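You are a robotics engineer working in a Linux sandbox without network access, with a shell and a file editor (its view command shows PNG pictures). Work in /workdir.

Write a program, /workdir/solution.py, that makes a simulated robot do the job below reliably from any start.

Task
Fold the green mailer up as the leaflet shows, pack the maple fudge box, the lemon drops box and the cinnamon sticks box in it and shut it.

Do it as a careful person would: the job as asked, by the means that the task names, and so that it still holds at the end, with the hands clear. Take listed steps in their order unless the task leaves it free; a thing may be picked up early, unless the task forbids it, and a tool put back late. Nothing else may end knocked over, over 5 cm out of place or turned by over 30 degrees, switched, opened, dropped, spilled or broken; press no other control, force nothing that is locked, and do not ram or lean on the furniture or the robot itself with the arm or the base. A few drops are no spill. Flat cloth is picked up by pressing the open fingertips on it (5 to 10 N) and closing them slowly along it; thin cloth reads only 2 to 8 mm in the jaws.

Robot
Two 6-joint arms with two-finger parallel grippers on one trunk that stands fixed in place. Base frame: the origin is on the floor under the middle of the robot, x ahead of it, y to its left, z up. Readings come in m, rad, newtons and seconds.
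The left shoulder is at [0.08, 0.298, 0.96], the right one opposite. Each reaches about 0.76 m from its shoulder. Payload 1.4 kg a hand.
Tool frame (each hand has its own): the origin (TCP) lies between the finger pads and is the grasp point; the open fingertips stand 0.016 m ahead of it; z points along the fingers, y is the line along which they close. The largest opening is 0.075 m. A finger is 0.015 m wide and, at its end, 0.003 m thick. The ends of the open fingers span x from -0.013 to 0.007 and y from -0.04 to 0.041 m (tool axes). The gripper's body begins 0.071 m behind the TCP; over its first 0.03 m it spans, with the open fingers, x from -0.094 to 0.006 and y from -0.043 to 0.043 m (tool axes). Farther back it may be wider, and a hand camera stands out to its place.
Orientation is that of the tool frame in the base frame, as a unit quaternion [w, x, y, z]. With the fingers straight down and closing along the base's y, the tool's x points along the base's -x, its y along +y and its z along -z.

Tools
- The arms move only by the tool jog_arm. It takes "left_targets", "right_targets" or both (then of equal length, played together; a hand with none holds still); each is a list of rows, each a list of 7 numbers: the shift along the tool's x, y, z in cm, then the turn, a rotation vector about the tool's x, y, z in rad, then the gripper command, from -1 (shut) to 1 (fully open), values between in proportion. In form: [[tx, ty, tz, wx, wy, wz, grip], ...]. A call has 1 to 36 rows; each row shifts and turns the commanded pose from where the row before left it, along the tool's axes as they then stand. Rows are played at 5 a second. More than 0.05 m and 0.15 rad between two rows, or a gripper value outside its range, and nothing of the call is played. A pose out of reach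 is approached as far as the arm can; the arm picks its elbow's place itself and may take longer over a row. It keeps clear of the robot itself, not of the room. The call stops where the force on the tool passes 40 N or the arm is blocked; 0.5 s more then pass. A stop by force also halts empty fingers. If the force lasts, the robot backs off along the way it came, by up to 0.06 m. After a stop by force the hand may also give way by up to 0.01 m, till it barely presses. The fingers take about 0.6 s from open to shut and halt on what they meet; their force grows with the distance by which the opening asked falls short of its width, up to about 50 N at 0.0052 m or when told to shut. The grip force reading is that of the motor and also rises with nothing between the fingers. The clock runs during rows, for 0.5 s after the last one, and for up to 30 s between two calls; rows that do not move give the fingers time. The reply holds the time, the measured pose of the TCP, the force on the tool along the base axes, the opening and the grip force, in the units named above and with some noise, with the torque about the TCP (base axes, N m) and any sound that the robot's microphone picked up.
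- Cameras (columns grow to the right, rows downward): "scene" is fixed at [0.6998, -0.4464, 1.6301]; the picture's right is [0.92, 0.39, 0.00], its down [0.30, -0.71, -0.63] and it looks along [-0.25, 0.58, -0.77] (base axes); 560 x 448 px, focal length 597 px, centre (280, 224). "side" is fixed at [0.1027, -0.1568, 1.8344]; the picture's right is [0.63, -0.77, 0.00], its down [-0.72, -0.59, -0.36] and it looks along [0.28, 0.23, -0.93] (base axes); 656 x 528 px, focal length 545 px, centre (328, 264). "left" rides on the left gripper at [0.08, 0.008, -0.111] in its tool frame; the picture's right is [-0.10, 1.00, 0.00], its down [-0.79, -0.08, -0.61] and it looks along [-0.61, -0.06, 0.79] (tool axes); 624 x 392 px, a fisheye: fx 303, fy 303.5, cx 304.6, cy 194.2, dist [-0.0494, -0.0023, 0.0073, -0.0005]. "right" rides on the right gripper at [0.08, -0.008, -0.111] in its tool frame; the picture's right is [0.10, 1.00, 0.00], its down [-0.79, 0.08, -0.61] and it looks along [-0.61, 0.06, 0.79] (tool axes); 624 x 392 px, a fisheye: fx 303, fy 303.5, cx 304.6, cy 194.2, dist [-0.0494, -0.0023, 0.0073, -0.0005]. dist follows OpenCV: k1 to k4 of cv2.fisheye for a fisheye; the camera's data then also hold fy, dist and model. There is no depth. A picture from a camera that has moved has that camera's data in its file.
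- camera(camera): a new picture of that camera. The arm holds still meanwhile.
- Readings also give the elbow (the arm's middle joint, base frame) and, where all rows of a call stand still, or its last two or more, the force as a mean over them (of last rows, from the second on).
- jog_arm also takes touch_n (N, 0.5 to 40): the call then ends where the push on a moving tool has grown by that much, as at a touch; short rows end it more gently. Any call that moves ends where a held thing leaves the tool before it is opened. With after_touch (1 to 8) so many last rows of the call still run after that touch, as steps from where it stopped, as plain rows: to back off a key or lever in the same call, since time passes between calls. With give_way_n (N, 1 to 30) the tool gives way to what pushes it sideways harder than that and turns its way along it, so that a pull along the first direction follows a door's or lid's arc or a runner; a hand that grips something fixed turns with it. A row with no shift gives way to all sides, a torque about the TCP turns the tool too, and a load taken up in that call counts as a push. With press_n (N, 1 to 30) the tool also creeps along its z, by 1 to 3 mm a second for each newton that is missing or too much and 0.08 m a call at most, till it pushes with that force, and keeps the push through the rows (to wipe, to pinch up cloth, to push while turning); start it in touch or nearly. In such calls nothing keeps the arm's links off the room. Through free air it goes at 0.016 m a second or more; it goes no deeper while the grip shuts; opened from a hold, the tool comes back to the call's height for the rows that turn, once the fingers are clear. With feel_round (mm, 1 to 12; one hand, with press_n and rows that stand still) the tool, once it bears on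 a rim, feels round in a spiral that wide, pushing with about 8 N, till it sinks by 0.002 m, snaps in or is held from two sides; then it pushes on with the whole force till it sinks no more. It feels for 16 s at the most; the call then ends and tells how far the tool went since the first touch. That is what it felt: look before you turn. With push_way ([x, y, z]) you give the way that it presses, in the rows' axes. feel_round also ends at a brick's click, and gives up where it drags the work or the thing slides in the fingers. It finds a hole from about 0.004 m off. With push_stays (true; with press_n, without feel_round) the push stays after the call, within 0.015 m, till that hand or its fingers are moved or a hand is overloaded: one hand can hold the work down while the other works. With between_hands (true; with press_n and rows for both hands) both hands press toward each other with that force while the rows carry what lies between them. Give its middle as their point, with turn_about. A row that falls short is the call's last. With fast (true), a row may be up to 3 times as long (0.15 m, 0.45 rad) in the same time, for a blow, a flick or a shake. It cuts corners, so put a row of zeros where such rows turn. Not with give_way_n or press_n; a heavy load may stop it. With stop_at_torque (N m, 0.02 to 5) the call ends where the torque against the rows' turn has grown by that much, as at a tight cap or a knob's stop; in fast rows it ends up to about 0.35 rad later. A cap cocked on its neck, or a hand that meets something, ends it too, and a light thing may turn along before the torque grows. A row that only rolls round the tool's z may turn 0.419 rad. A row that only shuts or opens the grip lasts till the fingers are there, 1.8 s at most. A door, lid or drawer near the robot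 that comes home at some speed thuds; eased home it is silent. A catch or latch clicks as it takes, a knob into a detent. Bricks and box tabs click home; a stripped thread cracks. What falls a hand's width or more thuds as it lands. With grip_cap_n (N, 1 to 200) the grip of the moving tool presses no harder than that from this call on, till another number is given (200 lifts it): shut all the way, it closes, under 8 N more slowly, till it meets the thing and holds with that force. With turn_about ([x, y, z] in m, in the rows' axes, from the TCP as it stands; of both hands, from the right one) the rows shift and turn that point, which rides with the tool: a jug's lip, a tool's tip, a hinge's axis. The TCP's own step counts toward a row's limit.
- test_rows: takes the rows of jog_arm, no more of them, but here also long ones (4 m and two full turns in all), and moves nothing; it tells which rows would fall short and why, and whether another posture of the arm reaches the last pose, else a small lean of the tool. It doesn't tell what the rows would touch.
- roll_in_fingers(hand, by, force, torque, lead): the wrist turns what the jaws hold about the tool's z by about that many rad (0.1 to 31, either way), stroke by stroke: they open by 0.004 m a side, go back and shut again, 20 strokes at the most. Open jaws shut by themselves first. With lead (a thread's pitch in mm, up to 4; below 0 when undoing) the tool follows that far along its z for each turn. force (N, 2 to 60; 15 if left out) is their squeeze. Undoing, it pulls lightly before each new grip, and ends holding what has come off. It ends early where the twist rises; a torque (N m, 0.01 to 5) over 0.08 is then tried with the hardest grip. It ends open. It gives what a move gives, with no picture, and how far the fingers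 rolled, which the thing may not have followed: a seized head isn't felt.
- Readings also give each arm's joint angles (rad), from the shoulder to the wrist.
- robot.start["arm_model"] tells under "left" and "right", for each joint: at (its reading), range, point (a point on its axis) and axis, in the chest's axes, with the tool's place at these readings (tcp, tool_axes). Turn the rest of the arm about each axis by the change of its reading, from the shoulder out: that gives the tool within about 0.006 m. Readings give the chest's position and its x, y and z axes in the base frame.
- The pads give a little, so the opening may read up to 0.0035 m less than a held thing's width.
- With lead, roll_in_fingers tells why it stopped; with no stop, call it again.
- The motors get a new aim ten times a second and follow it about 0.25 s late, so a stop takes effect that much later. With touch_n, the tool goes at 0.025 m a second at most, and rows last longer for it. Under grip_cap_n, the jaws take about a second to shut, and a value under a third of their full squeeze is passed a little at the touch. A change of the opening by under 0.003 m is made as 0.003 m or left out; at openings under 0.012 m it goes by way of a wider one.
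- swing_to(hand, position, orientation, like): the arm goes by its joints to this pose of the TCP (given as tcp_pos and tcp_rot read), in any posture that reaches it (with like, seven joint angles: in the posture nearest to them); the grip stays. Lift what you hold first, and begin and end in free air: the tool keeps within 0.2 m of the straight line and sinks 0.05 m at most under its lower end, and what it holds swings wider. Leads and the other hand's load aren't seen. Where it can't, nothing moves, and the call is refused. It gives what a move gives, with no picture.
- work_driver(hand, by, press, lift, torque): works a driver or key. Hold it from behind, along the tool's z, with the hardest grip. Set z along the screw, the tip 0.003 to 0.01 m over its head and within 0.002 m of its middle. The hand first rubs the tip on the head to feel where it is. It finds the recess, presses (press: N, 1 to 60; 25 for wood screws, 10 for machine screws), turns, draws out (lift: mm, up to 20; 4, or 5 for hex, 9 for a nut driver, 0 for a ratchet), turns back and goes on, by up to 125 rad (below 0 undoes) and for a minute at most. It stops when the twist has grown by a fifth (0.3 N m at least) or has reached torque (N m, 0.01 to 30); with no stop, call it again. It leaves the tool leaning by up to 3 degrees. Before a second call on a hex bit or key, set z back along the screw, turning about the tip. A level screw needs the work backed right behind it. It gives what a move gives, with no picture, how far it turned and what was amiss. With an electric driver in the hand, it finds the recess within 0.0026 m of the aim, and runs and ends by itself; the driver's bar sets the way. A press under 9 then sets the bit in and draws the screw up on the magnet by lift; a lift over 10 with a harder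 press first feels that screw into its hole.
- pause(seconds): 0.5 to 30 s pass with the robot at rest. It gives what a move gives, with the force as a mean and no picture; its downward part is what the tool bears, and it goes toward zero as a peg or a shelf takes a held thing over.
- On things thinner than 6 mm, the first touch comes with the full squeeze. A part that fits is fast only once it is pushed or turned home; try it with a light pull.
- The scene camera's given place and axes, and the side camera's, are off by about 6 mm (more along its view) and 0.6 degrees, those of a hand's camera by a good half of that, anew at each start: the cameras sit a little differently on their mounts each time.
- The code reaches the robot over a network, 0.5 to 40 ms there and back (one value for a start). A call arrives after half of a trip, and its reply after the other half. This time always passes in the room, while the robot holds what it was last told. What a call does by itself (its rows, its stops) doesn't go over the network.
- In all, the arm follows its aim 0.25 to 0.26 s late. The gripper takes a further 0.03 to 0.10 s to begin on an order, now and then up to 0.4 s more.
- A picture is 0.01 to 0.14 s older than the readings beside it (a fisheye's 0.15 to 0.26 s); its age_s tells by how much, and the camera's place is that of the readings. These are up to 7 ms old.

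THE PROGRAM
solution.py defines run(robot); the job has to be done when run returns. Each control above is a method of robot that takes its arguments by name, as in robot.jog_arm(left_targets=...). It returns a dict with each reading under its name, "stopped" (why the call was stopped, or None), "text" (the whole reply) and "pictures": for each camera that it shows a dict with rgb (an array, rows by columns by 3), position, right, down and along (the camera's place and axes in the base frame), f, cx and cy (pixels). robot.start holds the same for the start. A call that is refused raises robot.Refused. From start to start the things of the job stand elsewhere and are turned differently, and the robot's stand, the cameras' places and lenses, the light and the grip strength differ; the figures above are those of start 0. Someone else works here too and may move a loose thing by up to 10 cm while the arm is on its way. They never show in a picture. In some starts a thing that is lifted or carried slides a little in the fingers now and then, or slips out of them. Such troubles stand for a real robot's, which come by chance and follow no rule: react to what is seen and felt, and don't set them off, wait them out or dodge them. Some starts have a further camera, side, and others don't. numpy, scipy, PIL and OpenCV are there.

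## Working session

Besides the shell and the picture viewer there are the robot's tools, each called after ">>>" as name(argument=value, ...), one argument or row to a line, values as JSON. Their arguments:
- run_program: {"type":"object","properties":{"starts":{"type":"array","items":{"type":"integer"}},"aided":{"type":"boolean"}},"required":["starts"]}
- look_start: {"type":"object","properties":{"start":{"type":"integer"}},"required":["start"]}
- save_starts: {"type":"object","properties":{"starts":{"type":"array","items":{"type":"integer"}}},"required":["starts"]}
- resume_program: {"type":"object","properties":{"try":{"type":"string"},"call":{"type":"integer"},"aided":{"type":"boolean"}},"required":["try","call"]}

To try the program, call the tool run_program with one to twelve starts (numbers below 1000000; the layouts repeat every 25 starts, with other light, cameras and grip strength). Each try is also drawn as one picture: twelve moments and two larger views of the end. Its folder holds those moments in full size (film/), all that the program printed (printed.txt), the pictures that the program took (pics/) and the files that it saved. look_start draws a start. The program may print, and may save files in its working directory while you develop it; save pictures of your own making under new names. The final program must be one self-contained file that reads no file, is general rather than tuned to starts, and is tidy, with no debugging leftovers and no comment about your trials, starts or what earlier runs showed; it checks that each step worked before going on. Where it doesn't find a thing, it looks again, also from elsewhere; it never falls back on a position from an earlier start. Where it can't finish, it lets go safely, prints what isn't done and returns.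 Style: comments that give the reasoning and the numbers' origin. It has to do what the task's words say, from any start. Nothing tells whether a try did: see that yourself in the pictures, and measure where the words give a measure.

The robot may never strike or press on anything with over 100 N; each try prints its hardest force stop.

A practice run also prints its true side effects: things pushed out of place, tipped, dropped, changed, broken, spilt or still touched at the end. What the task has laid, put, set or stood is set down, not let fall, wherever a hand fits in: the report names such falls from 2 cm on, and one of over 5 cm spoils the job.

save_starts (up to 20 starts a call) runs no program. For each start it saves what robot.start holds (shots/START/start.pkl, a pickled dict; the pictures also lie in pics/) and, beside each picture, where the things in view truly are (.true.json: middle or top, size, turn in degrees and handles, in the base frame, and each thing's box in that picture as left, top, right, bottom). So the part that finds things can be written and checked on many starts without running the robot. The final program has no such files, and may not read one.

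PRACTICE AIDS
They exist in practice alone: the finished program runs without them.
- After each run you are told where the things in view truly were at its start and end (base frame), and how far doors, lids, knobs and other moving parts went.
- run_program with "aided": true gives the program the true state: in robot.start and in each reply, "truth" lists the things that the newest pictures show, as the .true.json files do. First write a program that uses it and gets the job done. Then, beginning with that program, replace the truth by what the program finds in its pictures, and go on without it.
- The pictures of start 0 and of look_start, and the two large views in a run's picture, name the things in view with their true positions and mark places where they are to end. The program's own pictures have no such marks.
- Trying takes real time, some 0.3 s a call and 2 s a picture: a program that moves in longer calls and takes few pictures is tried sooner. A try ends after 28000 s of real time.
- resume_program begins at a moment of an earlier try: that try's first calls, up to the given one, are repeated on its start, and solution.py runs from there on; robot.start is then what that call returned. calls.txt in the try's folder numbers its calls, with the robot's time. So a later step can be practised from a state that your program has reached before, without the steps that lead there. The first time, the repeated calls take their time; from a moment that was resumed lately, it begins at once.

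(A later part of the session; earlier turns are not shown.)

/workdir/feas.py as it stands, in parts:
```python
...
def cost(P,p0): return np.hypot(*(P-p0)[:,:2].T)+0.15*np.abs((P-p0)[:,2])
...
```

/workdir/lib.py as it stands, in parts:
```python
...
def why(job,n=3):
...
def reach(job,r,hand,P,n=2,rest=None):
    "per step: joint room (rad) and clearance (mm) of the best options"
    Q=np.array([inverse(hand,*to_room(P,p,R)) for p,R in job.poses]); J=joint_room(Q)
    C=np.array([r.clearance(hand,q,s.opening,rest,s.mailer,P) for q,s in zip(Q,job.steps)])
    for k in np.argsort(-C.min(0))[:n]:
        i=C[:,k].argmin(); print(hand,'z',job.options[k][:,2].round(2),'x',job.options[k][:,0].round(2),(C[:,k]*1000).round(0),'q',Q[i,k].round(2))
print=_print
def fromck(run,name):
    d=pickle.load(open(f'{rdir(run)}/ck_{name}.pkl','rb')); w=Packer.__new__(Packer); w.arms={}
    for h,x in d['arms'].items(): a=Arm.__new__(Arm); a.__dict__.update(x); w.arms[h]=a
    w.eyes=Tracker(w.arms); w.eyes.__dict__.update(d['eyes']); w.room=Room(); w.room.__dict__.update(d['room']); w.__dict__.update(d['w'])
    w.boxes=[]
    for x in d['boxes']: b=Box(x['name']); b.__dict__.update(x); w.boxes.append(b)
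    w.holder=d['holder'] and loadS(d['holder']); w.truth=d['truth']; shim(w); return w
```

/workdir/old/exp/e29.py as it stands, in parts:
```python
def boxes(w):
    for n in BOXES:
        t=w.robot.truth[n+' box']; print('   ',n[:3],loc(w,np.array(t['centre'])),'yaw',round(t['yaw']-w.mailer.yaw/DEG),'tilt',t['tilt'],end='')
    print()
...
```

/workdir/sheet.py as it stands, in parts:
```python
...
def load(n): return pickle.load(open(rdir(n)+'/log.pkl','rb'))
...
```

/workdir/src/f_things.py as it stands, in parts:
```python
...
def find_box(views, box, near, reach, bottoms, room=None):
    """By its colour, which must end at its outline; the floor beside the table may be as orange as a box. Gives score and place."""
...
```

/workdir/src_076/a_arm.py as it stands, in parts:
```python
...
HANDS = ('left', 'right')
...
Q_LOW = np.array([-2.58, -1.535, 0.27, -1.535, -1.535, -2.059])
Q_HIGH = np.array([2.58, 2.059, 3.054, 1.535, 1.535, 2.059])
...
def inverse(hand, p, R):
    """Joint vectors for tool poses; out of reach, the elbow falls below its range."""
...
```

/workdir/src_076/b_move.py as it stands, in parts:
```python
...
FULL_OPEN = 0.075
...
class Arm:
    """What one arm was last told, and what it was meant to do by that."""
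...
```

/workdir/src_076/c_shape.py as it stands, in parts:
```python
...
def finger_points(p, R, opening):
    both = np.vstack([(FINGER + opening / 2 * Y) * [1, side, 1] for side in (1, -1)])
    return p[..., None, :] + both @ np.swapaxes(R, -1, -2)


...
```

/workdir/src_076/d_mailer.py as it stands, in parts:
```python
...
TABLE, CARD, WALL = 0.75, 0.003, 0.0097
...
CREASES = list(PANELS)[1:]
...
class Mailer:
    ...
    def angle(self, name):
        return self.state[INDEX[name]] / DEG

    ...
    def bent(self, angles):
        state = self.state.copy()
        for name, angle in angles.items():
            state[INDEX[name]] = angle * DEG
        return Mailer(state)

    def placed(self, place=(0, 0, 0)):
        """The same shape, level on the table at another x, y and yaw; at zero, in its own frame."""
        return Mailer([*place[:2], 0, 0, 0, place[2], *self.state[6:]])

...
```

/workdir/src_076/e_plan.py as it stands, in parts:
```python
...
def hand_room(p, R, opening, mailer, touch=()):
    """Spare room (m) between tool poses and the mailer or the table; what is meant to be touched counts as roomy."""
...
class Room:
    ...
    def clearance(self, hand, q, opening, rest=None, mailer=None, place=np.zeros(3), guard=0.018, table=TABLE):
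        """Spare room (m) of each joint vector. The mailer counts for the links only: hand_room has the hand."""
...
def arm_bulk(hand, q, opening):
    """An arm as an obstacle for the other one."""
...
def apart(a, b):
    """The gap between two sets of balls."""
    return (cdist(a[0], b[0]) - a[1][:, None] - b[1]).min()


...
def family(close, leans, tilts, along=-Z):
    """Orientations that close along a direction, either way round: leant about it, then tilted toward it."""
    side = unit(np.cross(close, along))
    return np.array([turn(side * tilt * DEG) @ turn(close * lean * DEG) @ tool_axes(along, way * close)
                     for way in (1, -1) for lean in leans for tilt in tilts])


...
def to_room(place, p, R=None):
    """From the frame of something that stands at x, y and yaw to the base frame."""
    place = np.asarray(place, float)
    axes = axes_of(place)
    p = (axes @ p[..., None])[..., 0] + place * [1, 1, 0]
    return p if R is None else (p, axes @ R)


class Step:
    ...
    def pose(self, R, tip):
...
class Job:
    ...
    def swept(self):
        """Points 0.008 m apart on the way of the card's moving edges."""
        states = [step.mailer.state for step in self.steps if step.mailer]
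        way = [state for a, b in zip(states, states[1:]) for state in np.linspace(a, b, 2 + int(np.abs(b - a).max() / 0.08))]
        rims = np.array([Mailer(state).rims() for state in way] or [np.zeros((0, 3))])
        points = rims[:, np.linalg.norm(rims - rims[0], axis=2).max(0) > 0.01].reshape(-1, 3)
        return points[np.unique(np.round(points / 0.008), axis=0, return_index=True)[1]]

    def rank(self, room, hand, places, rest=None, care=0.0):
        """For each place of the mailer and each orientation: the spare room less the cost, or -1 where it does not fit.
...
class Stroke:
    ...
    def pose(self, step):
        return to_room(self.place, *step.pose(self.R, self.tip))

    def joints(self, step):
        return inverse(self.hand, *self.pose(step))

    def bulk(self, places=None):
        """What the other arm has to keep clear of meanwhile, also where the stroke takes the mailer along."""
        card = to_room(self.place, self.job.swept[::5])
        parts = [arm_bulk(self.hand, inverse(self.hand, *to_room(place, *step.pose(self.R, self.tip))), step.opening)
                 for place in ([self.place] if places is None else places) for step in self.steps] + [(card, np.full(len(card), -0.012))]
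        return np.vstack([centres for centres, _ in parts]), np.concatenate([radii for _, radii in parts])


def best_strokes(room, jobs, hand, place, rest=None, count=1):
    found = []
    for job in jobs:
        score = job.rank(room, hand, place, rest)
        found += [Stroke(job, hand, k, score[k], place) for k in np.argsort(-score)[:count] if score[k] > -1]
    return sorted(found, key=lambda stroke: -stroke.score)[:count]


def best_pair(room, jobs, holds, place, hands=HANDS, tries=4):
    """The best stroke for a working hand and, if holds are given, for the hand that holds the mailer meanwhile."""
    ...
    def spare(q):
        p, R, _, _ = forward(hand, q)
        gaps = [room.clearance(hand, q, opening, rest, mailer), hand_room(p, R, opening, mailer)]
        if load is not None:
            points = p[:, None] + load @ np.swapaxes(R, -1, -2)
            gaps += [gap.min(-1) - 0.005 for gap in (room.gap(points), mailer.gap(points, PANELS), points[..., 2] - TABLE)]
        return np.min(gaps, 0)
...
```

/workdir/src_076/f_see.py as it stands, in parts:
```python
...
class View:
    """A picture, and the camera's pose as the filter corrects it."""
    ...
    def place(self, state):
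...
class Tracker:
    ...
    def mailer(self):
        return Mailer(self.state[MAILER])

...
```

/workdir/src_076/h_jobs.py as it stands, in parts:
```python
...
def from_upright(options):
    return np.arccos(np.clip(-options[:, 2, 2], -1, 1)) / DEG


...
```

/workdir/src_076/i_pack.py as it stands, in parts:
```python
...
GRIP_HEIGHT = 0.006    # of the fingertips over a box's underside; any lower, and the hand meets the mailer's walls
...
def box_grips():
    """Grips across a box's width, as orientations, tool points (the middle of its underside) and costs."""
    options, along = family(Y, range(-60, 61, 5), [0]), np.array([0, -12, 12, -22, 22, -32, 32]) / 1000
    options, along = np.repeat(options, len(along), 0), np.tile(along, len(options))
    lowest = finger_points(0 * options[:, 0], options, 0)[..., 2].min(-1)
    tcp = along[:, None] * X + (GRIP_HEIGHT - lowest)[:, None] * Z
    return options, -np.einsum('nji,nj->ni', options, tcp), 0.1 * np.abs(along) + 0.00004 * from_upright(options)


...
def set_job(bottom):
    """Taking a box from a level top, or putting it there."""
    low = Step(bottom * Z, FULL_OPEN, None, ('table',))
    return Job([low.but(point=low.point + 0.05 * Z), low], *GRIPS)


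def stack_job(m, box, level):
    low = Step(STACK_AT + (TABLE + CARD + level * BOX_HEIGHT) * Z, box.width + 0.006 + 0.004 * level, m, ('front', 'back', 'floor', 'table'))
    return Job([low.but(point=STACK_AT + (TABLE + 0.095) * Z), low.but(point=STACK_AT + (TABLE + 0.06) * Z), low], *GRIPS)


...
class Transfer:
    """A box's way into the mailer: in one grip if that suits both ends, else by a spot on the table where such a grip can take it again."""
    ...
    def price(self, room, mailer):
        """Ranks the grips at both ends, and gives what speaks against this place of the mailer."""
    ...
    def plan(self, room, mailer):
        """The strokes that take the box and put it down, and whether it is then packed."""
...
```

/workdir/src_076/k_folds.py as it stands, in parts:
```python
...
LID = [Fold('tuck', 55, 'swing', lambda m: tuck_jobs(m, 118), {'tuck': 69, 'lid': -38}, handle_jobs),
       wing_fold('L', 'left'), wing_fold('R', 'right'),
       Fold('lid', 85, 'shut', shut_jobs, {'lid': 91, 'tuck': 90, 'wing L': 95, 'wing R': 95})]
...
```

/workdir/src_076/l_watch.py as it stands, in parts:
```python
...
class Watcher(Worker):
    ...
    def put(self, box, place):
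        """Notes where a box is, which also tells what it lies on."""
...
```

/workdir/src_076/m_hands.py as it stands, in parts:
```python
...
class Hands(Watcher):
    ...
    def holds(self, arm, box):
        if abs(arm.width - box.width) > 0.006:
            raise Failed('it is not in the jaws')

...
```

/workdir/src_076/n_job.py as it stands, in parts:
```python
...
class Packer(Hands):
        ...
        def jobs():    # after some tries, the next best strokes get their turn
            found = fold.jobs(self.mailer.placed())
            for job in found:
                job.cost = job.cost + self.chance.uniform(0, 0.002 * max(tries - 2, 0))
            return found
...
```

View /workdir/v/s.png

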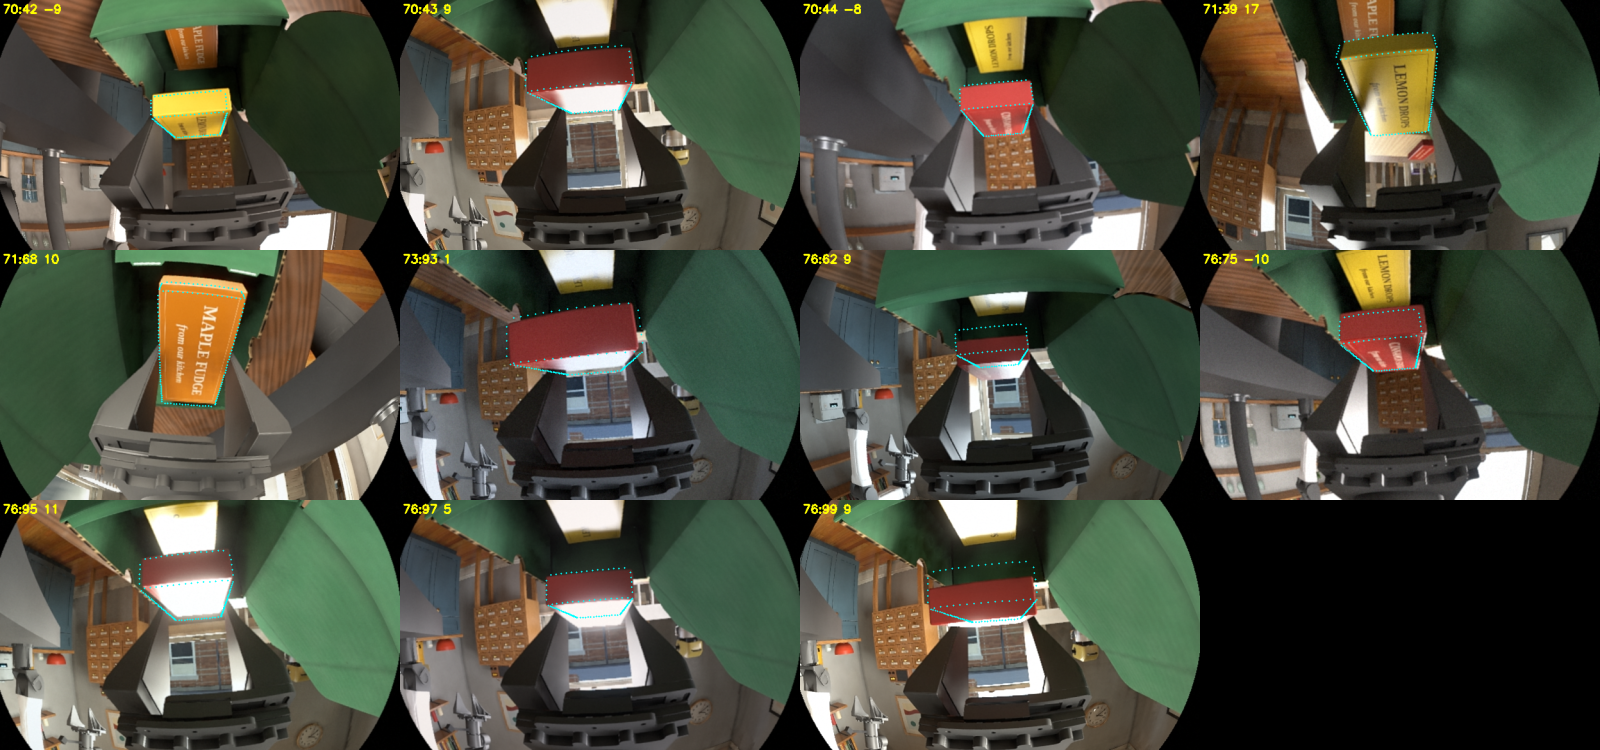

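```bash
cd /workdir; cat > t67.py <<'E'
from lib import *
w=fromck('76:83','C2'); box=w.boxes[2]; print(box.place,w.arms['left'].error.round(3),w.mailer.place)
L=load('76:83'); 
def show(place):
    box.place=place; T=Transfer(w.mailer,box,2); print('price',T.price(w.room,w.mailer),{h:T.fetching[h].max().round(4) for h in HANDS})
    job=T.fetch; p,R=job.poses[1]; k0=job.kept
    for end in T.ends:
        q=inverse('left',*to_room(end,p,R)); C=T.around.clearance('left',q,FULL_OPEN,guard=.02); ok=(np.minimum(q-Q_LOW,Q_HIGH-q)[:,[0,1,3,4,5]].min(1)>.03)
        for k in np.argsort(-q[:,2]*ok)[:5]: print('  lean',round(from_upright(job.options[k:k+1])[0]*np.sign(job.options[k][2,0])),'along',(-job.options[k]@job.tips[k]*1000).round(),'q',q[k].round(2),'clear',round(C[k]*1000,1),'spare',round(job.spare[k]*1000,1),'cost',round(job.cost[k]*1000,1))
show(box.place.copy()); show(np.array([.704,.016,box.place[2]]))
for lev in range(3):
    j=stack_job(w.mailer.placed(),w.boxes[lev],lev); d={}
    for R,t,s in zip(j.options,j.tips,j.spare):
        if R[1,1]>0: d.setdefault(round(from_upright(R[None])[0]*np.sign(R[2,0])),[]).append(round(-(R@t)[0]*1000))
    print(lev,{k:(min(v),max(v)) for k,v in d.items()})
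w=fromck('76:96','D2'); print({n:round(w.mailer.angle(n)) for n in CREASES},w.mailer.place)
f=LID[2]; m=w.mailer.placed(); J=f.jobs(m); print([len(j.kept) for j in J],[len(j.kept) for j in f.holds(m)]); why(J[0]); 
if len(J[0].kept): reach(J[0],w.room,'right',w.mailer.place)
E
OMP_NUM_THREADS=1 python t67.py
```

```text
[0.7019 0.01625 2.339] [-0.024 -0.009 0.012 -0.007 0.016 -0.068] [0.3294 0.2576 -1.319]
price 0.013236400489283234 {'left': np.float64(0.0016), 'right': np.float64(-1.0)}
  lean -55 along [32 0 20] q [-0.32 1.28 0.83 0.13 -0.39 -0.29] clear 6.0 spare 7.7 cost 5.4
  lean -55 along [22 0 20] q [-0.33 1.34 0.7 0.2 -0.38 -0.29] clear 6.0 spare 7.7 cost 4.4
  lean -50 along [32 0 21] q [-0.33 1.37 0.58 0.38 -0.36 -0.32] clear 3.0 spare 12.0 cost 5.2
  lean -55 along [12 0 20] q [-0.34 1.43 0.51 0.29 -0.38 -0.28] clear -4.8 spare 7.7 cost 3.4
  lean -55 along [-22 0 20] q [-0.36 1.57 0.24 0.42 -0.36 -0.26] clear -37.2 spare 7.7 cost 4.4
  lean -55 along [-32 0 20] q [-0.32 1.28 0.83 0.13 -0.39 -0.29] clear 6.0 spare 7.7 cost 5.4
  lean -55 along [-22 0 20] q [-0.33 1.34 0.7 0.2 -0.38 -0.29] clear 6.0 spare 7.7 cost 4.4
  lean -50 along [-32 0 21] q [-0.33 1.37 0.58 0.38 -0.36 -0.32] clear 3.0 spare 12.0 cost 5.2
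  lean -55 along [-12 0 20] q [-0.34 1.43 0.51 0.29 -0.38 -0.28] clear -4.8 spare 7.7 cost 3.4
  lean -55 along [12 0 20] q [-0.36 1.57 0.24 0.43 -0.36 -0.27] clear -37.2 spare 7.7 cost 3.4
price 0.013236400489283234 {'left': np.float64(0.0016), 'right': np.float64(-1.0)}
  lean -55 along [32 0 20] q [-0.32 1.29 0.8 0.15 -0.39 -0.29] clear 6.0 spare 7.7 cost 5.4
  lean -55 along [22 0 20] q [-0.33 1.36 0.66 0.22 -0.38 -0.29] clear 6.0 spare 7.7 cost 4.4
  lean -50 along [32 0 21] q [-0.33 1.4 0.52 0.41 -0.36 -0.32] clear -3.2 spare 12.0 cost 5.2
  lean -55 along [12 0 20] q [-0.34 1.47 0.44 0.33 -0.38 -0.28] clear -13.0 spare 7.7 cost 3.4
  lean -55 along [-22 0 20] q [-0.36 1.57 0.24 0.42 -0.36 -0.26] clear -37.2 spare 7.7 cost 4.4
  lean -55 along [-32 0 20] q [-0.32 1.29 0.8 0.15 -0.39 -0.29] clear 6.0 spare 7.7 cost 5.4
  lean -55 along [-22 0 20] q [-0.33 1.36 0.66 0.22 -0.38 -0.29] clear 6.0 spare 7.7 cost 4.4
  lean -50 along [-32 0 21] q [-0.33 1.4 0.52 0.41 -0.36 -0.32] clear -3.2 spare 12.0 cost 5.2
  lean -55 along [-12 0 20] q [-0.34 1.47 0.44 0.33 -0.38 -0.28] clear -13.0 spare 7.7 cost 3.4
  lean -55 along [12 0 20] q [-0.35 1.57 0.24 0.43 -0.36 -0.27] clear -37.2 spare 7.7 cost 3.4
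0 {-20: (-32, 32), -15: (-32, 32), -10: (-32, 32), -5: (-32, 22), 0: (-32, 0)}
1 {-40: (-32, 12), -35: (-32, 12), -30: (-32, 32), -25: (-32, 32), -20: (-32, 32), -15: (-32, 32), -10: (-32, 32), -5: (-32, 32), 0: (-32, 32), 5: (-32, 22), 10: (-32, 0)}
2 {-60: (-32, 0), -55: (-32, 0), -50: (-32, 12), -45: (-32, 22), -40: (-32, 22), -35: (-32, 32), -30: (-32, 32), -25: (-32, 32), -20: (-32, 32), -15: (-32, 32), -10: (-32, 32), -5: (-32, 32), 0: (-32, 32), 5: (-32, 32), 10: (-32, 32), 15: (-32, 32), 20: (-32, 12)}
{'front': 90, 'back': 90, 'lid': -40, 'tuck': 69, 'front ear L': 90, 'back ear L': 90, 'wing L': 93, 'outer L': 90, 'top L': 78, 'inner L': 102, 'front ear R': 90, 'back ear R': 90, 'wing R': -12, 'outer R': 90, 'top R': 80, 'inner R': 102} [0.3143 0.2415 -1.505]
[55] [1, 2, 1, 6, 5, 4, 12, 12]
best per step [28 14 16 17 16 16 16 16 15 14 14 14 14 16 18 26]
 z [-0.83 0.3 -0.47] x [-0.52 -0.73 0.44] [21 13 14 15 15 15 15 14 14 14 14 14 14 14 18 23]
    {} table 59 60
 z [-0.74 0.27 -0.62] x [-0.59 -0.71 0.39] [21 13 13 15 15 15 15 14 14 14 14 14 14 14 18 24]
    {'wing R': -1} table 80 84
 z [-0.7 0.37 -0.62] x [-0.56 -0.82 0.14] [18 12 11 15 15 15 14 14 14 14 14 14 14 14 18 23]
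    {'wing R': -3} table 88 102
right z [-0.74 0.27 -0.62] x [0.22 -0.77 -0.6] [94 80 88 109 111 80 65 66 62 62 63 64 63 65 69 63] q [1.07 0.67 1.48 0.24 -0.56 -1.21]
right z [-0.74 0.27 -0.62] x [-0.01 -0.92 -0.39] [88 78 87 106 108 85 77 62 58 57 56 56 56 59 61 55] q [1.08 0.39 1.84 0.16 -0.57 -1.57]
```

```bash
cd /workdir; cat > t67.py <<'E'
from lib import *
w=fromck('76:83','C2'); box=w.boxes[2]; L=load('76:83'); V=[]
for l in L:
    if l.get('ctx') and 970<=l['n']<=973:
        c=l['ctx']; arms={}
        for h,x in c['arms'].items(): a=Arm.__new__(Arm); a.__dict__.update(x); arms[h]=a
        V.append(View(l['kw']['camera'],l['pic'],arms,c['state']))
w.eyes.state=c['state']; sc,pl=find_box(V,box,box.place,0.03,[box.bottom],w.room); print(len(V),sc,pl,box.place); w.put(box,pl)
T=Transfer(w.mailer,box,2); print('price',T.price(w.room,w.mailer),T.direct,{h:(T.fetching[h].max().round(4),T.stacking[h].max().round(4)) for h in HANDS}); print(T.plan(w.room,w.mailer))
w=fromck('76:96','D2'); f=LID[2]; m=w.mailer.placed(); J=f.jobs(m); H=f.holds(m)
for dx in (0,.003,.01,.02,.03):
    P=w.mailer.place+[dx,0,0]; print(dx,best_pair(w.room,J,H,P,f.hands)[0],[[round(j.rank(w.room,h,P).max()*1000) for j in H] for h in HANDS])
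for j in H[:3]+H[6:]: reach(j,w.room,'left',w.mailer.place,1)
E
OMP_NUM_THREADS=1 python t67.py
```

```text
3 2.696249107278957 [0.7039 0.01625 2.304] [0.7019 0.01625 2.339]
price 0.014319458182600026 (np.float64(-0.0023194581826000257), 'left', np.int64(1), np.int64(12)) {'left': (np.float64(-0.001), np.float64(0.012)), 'right': (np.float64(-1.0), np.float64(0.0069))}
None
0 -1 [[-1000, -1000, -1000, 8, 12, 9, 12, 11], [-1000, -1000, -1000, 4, 1, -1000, -1000, 11]]
0.003 -1 [[-1000, -1000, -1000, 8, 12, 9, 12, 11], [-1000, -1000, -1000, 7, -1000, -1000, -1000, 11]]
0.01 -1 [[-1000, -1000, -1000, 11, 12, 9, 12, 11], [-1000, -1000, -1000, 11, -1000, 1, -1000, 11]]
0.02 -1 [[-1000, -1000, -1000, 11, 12, 9, 12, 11], [-1000, -1000, -1000, 8, -1, -1000, -1000, 11]]
0.03 -1 [[-1000, -1000, -1000, 11, 12, 9, 12, 12], [-1000, -1000, -1000, 10, 9, -1000, -1000, 11]]
left z [0 0.64 -0.77] x [0 -0.77 -0.64] [6 -20 -20] q [0.15 -0.11 2.91 -0.35 -0.05 -0.06]
left z [0 0.5 -0.87] x [0 -0.87 -0.5] [6 -34 -34] q [0.15 -0.16 2.83 -0.05 -0.04 -0.07]
left z [0 0.34 -0.94] x [0 -0.94 -0.34] [3 -14 -14] q [0.14 -0.09 2.71 0.18 -0.03 -0.07]
left z [-0.34 0.94 0] x [-0.94 -0.34 0] [46 32 32] q [-0.5 0.23 2.46 0.64 0.3 -0.97]
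left z [0 1 0] x [-1 0 0] [69 38 38] q [-0.66 0.19 2.36 0.59 0 -0.85]
```

```bash
cd /workdir; cat > t67.py <<'E'
from lib import *
w=fromck('76:96','D2'); f=LID[2]; P=w.mailer.place
for ch in ({},{'wing R':-1},{'lid':-36},{'wing R':-1,'lid':-36}):
    m=w.mailer.placed().bent(ch); J=f.jobs(m); H=f.holds(m)
    print(ch,[round(best_pair(w.room,J,H,P,f.hands,t)[0]*1000,1) for t in (4,12,55)])
m=w.mailer.placed(); J=f.jobs(m); H=f.holds(m)
W=best_strokes(w.room,J,'right',P,None,55); print(len(W),[round(s.score*1000,1) for s in W][:30])
for s in W[:6]:
    B=s.bulk(); n=len(s.job.swept[::5]); arm=(B[0][:-n],B[1][:-n]); card=(B[0][-n:],B[1][-n:])
    print(s.R[:,2].round(2),[[round(j.rank(w.room,'left',P,r).max()*1000) for j in H[6:]] for r in (arm,card)])
h=best_strokes(w.room,H[6:7],'left',P)[0]; hb=h.bulk()
for st in W[0].steps: print(round(apart(arm_bulk('right',W[0].joints(st),0),hb)*1000),end=' ')
for lev,b in enumerate(w.boxes):
    options, along = family(Y, range(-60, 61, 5), [0]), np.array([0,-12,12,-22,22,-32,32,-42,42,-52,52]) / 1000
    options, along = np.repeat(options, len(along), 0), np.tile(along, len(options))
    tcp = along[:, None] * X + (GRIP_HEIGHT - finger_points(0 * options[:, 0], options, 0)[..., 2].min(-1))[:, None] * Z
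    GRIPS=options, -np.einsum('nji,nj->ni', options, tcp),0
    j=stack_job(m.bent({'wing L':0,'tuck':0,'wing R':0,'lid':-33}),b,lev); d={}
    for R,t,s in zip(j.options,j.tips,j.spare):
        if R[1,1]>0: d.setdefault(round(from_upright(R[None])[0]*np.sign(R[2,0])),[]).append(round(-(R@t)[0]*1000))
    print(lev,{k:(min(v),max(v)) for k,v in d.items()})
j=set_job(TABLE); print({round(from_upright(R[None])[0]*np.sign(R[2,0])):round(s*1000) for R,s in zip(j.options,j.spare)})
E
OMP_NUM_THREADS=1 python t67.py
```

```text
{} [-1000, np.float64(-1.9), np.float64(2.0)]
{'wing R': -1} [np.float64(6.3), np.float64(7.0), np.float64(7.0)]
{'lid': -36} [np.float64(-1.7), np.float64(-1.7), np.float64(2.7)]
{'wing R': -1, 'lid': -36} [np.float64(5.1), np.float64(6.4), np.float64(6.4)]
20 [np.float64(6.1), np.float64(5.1), np.float64(4.7), np.float64(4.3), np.float64(4.0), np.float64(3.8), np.float64(3.8), np.float64(3.7), np.float64(3.7), np.float64(3.6), np.float64(3.5), np.float64(3.2), np.float64(2.4), np.float64(2.3), np.float64(2.0), np.float64(1.9), np.float64(0.6), np.float64(0.3), np.float64(-0.5), np.float64(-0.6)]
[-0.83 0.3 -0.47] [[-1000, -1000], [12, 11]]
[-0.74 0.27 -0.62] [[-1000, -1000], [12, 11]]
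[-0.74 0.27 -0.62] [[-1000, -1000], [12, 11]]
[-0.83 0.3 -0.47] [[-1000, -1000], [12, 11]]
[-0.54 0.39 -0.74] [[-1000, -1000], [12, 11]]
[-0.63 0.23 -0.74] [[-1000, -1000], [12, 11]]
174 139 138 139 117 76 27 -13 -27 -28 -40 -30 -33 -26 -10 5 0 {-20: (-32, 32), -15: (-32, 32), -10: (-32, 32), -5: (-32, 22), 0: (-32, 0)}
1 {-40: (-32, 12), -35: (-32, 12), -30: (-32, 32), -25: (-32, 32), -20: (-32, 32), -15: (-32, 32), -10: (-32, 32), -5: (-32, 32), 0: (-32, 32), 5: (-32, 22), 10: (-32, 0)}
2 {-60: (-32, 0), -55: (-32, 0), -50: (-32, 12), -45: (-32, 22), -40: (-32, 22), -35: (-32, 32), -30: (-32, 32), -25: (-32, 32), -20: (-32, 32), -15: (-32, 32), -10: (-32, 32), -5: (-32, 32), 0: (-32, 32), 5: (-32, 32), 10: (-32, 32), 15: (-32, 22), 20: (-32, 12)}
{-50: 5, -45: 12, -40: 12, -35: 12, -30: 12, -25: 12, -20: 12, -15: 12, -10: 12, -5: 12, 0: 12, 5: 12, 10: 12, 15: 12, 20: 12, 25: 12, 30: 12, 35: 10, 40: 3, 45: 3, 50: 3, 55: 3, 60: 3}
```

```bash
cd /workdir; cat > t67.py <<'E'
from lib import *
w=fromck('76:83','C2'); m=w.mailer.placed(); A=np.array([0,-12,-22,-32,-42,-52,12,22,32,42])
for lev,b in enumerate(w.boxes):
    low=stack_job(m,b,lev).steps[-1]; print(lev,A)
    for lean in ((0,-10,-20),(-20,-30,-40),(-40,-45,-50,-55))[lev]:
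        O=np.array([R for R in family(Y,[lean,-lean],[0]) if R[1,1]>0 and R[2,0]<=1e-9][:1]).repeat(len(A),0)
        tcp=A[:,None]/1000*X+(GRIP_HEIGHT-finger_points(0*O[:,0],O,0)[...,2].min(-1))[:,None]*Z; T=-np.einsum('nji,nj->ni',O,tcp)
        print('  ',lean,(hand_room(*low.pose(O,T),low.opening,low.mailer,low.touch)*1000).round())
E
OMP_NUM_THREADS=1 python t67.py; sed -n 1,39p src/e_plan.py
```

```text
0 [  0 -12 -22 -32 -42 -52  12  22  32  42]
   0 [4 4 4 4 4 4 -4 -11 -11 -11]
   -10 [3 3 3 3 3 3 3 3 3 -6]
   -20 [1 1 1 1 1 1 1 1 1 1]
1 [  0 -12 -22 -32 -42 -52  12  22  32  42]
   -20 [8 8 8 8 8 8 8 8 8 8]
   -30 [6 6 6 6 6 6 6 5 2 0]
   -40 [2 2 2 2 2 0 2 -2 -12 -21]
2 [  0 -12 -22 -32 -42 -52  12  22  32  42]
   -40 [11 11 11 11 11 9 11 4 -3 -6]
   -45 [9 9 9 9 9 6 8 1 -9 -17]
   -50 [6 6 6 6 6 3 1 -4 -9 -19]
   -55 [3 3 3 3 3 -1 0 -10 -11 -18]


# ---------------------------------------------------------------- planning
# The trunk's plate, the two arm mounts and the mast: test_rows refuses poses within about
# 0.02 m of these boxes. The plate itself, as the pictures show it, is thicker; flat card fits under it.
TRUNK = [((-0.1, -0.42, 0.81), (0.148, 0.42, 0.85)), ((0.01, 0.255, 0.85), (0.105, 0.345, 1.0)),
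         ((0.01, -0.345, 0.85), (0.105, -0.255, 1.0)), ((-0.1, -0.05, 0.85), (0.04, 0.05, 1.8))]
PLATE = (-0.1, -0.44, 0.788), (0.152, 0.44, 0.862)
ROOMY = 0.012    # more spare room than this is no better
TILT = 0.14    # rad; carried by its front wall with the right side up by this, the blank clears the boxes on their board


def finger_gap(local, opening):
    """Distance from points in tool axes to the nearer finger, below zero inside it."""
    depth = TIP - local[..., 2]
    out = np.abs(local[..., 1]) - opening / 2
    thick, back = (np.interp(depth, FIN[:, 0] / 1000, FIN[:, k] / 1000) for k in (1, 2))
    return np.max([-depth, depth - 0.085, local[..., 0] - 0.006, 0.72 * (back - local[..., 0]), -out, 0.95 * (out - thick)], 0)


def hand_room(p, R, opening, mailer, touch=()):
    """Spare room (m) between tool poses and the mailer or the table; what is meant to be touched counts as roomy."""
    centres, tips = p[:, None] + HAND_BALLS[:, :3] @ np.swapaxes(R, -1, -2), finger_points(p, R, opening)
    spare = [(centres[..., 2] - HAND_BALLS[:, 3]).min(-1) - TABLE - 0.004,
             tips[..., 2].min(-1) - TABLE + 0.014 * ('table' in touch)]
    rail = p[:, None] + RAIL_POINTS @ np.swapaxes(R, -1, -2)
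    spare.append(rail[..., 2].min(-1) - TABLE - 0.002)
    if mailer is not None:
        spare += [(mailer.gap(centres, PANELS) - HAND_BALLS[:, 3]).min(-1) - 0.002, mailer.gap(rail, PANELS).min(-1)]
        rims = mailer.rims()
        rims = rims[np.all((rims > rail.min((0, 1)) - 0.02) & (rims < rail.max((0, 1)) + 0.02), 1)]
        spare.append(box_gap((rims - p[:, None]) @ R, *RAIL).min(-1, initial=1))
        for names, grace in (([n for n in PANELS if n not in touch], 0), ([n for n in PANELS if n in touch], 0.014)):
            if names:
                rims = mailer.rims(names)
                rims = rims[np.all((rims > tips.min((0, 1)) - 0.02) & (rims < tips.max((0, 1)) + 0.02), 1)]
                spare.append(mailer.gap(tips, names).min(-1) + grace)
                spare.append(finger_gap((rims - p[:, None]) @ R, opening).min(-1, initial=1) + grace)
    return np.min(spare, 0)
```

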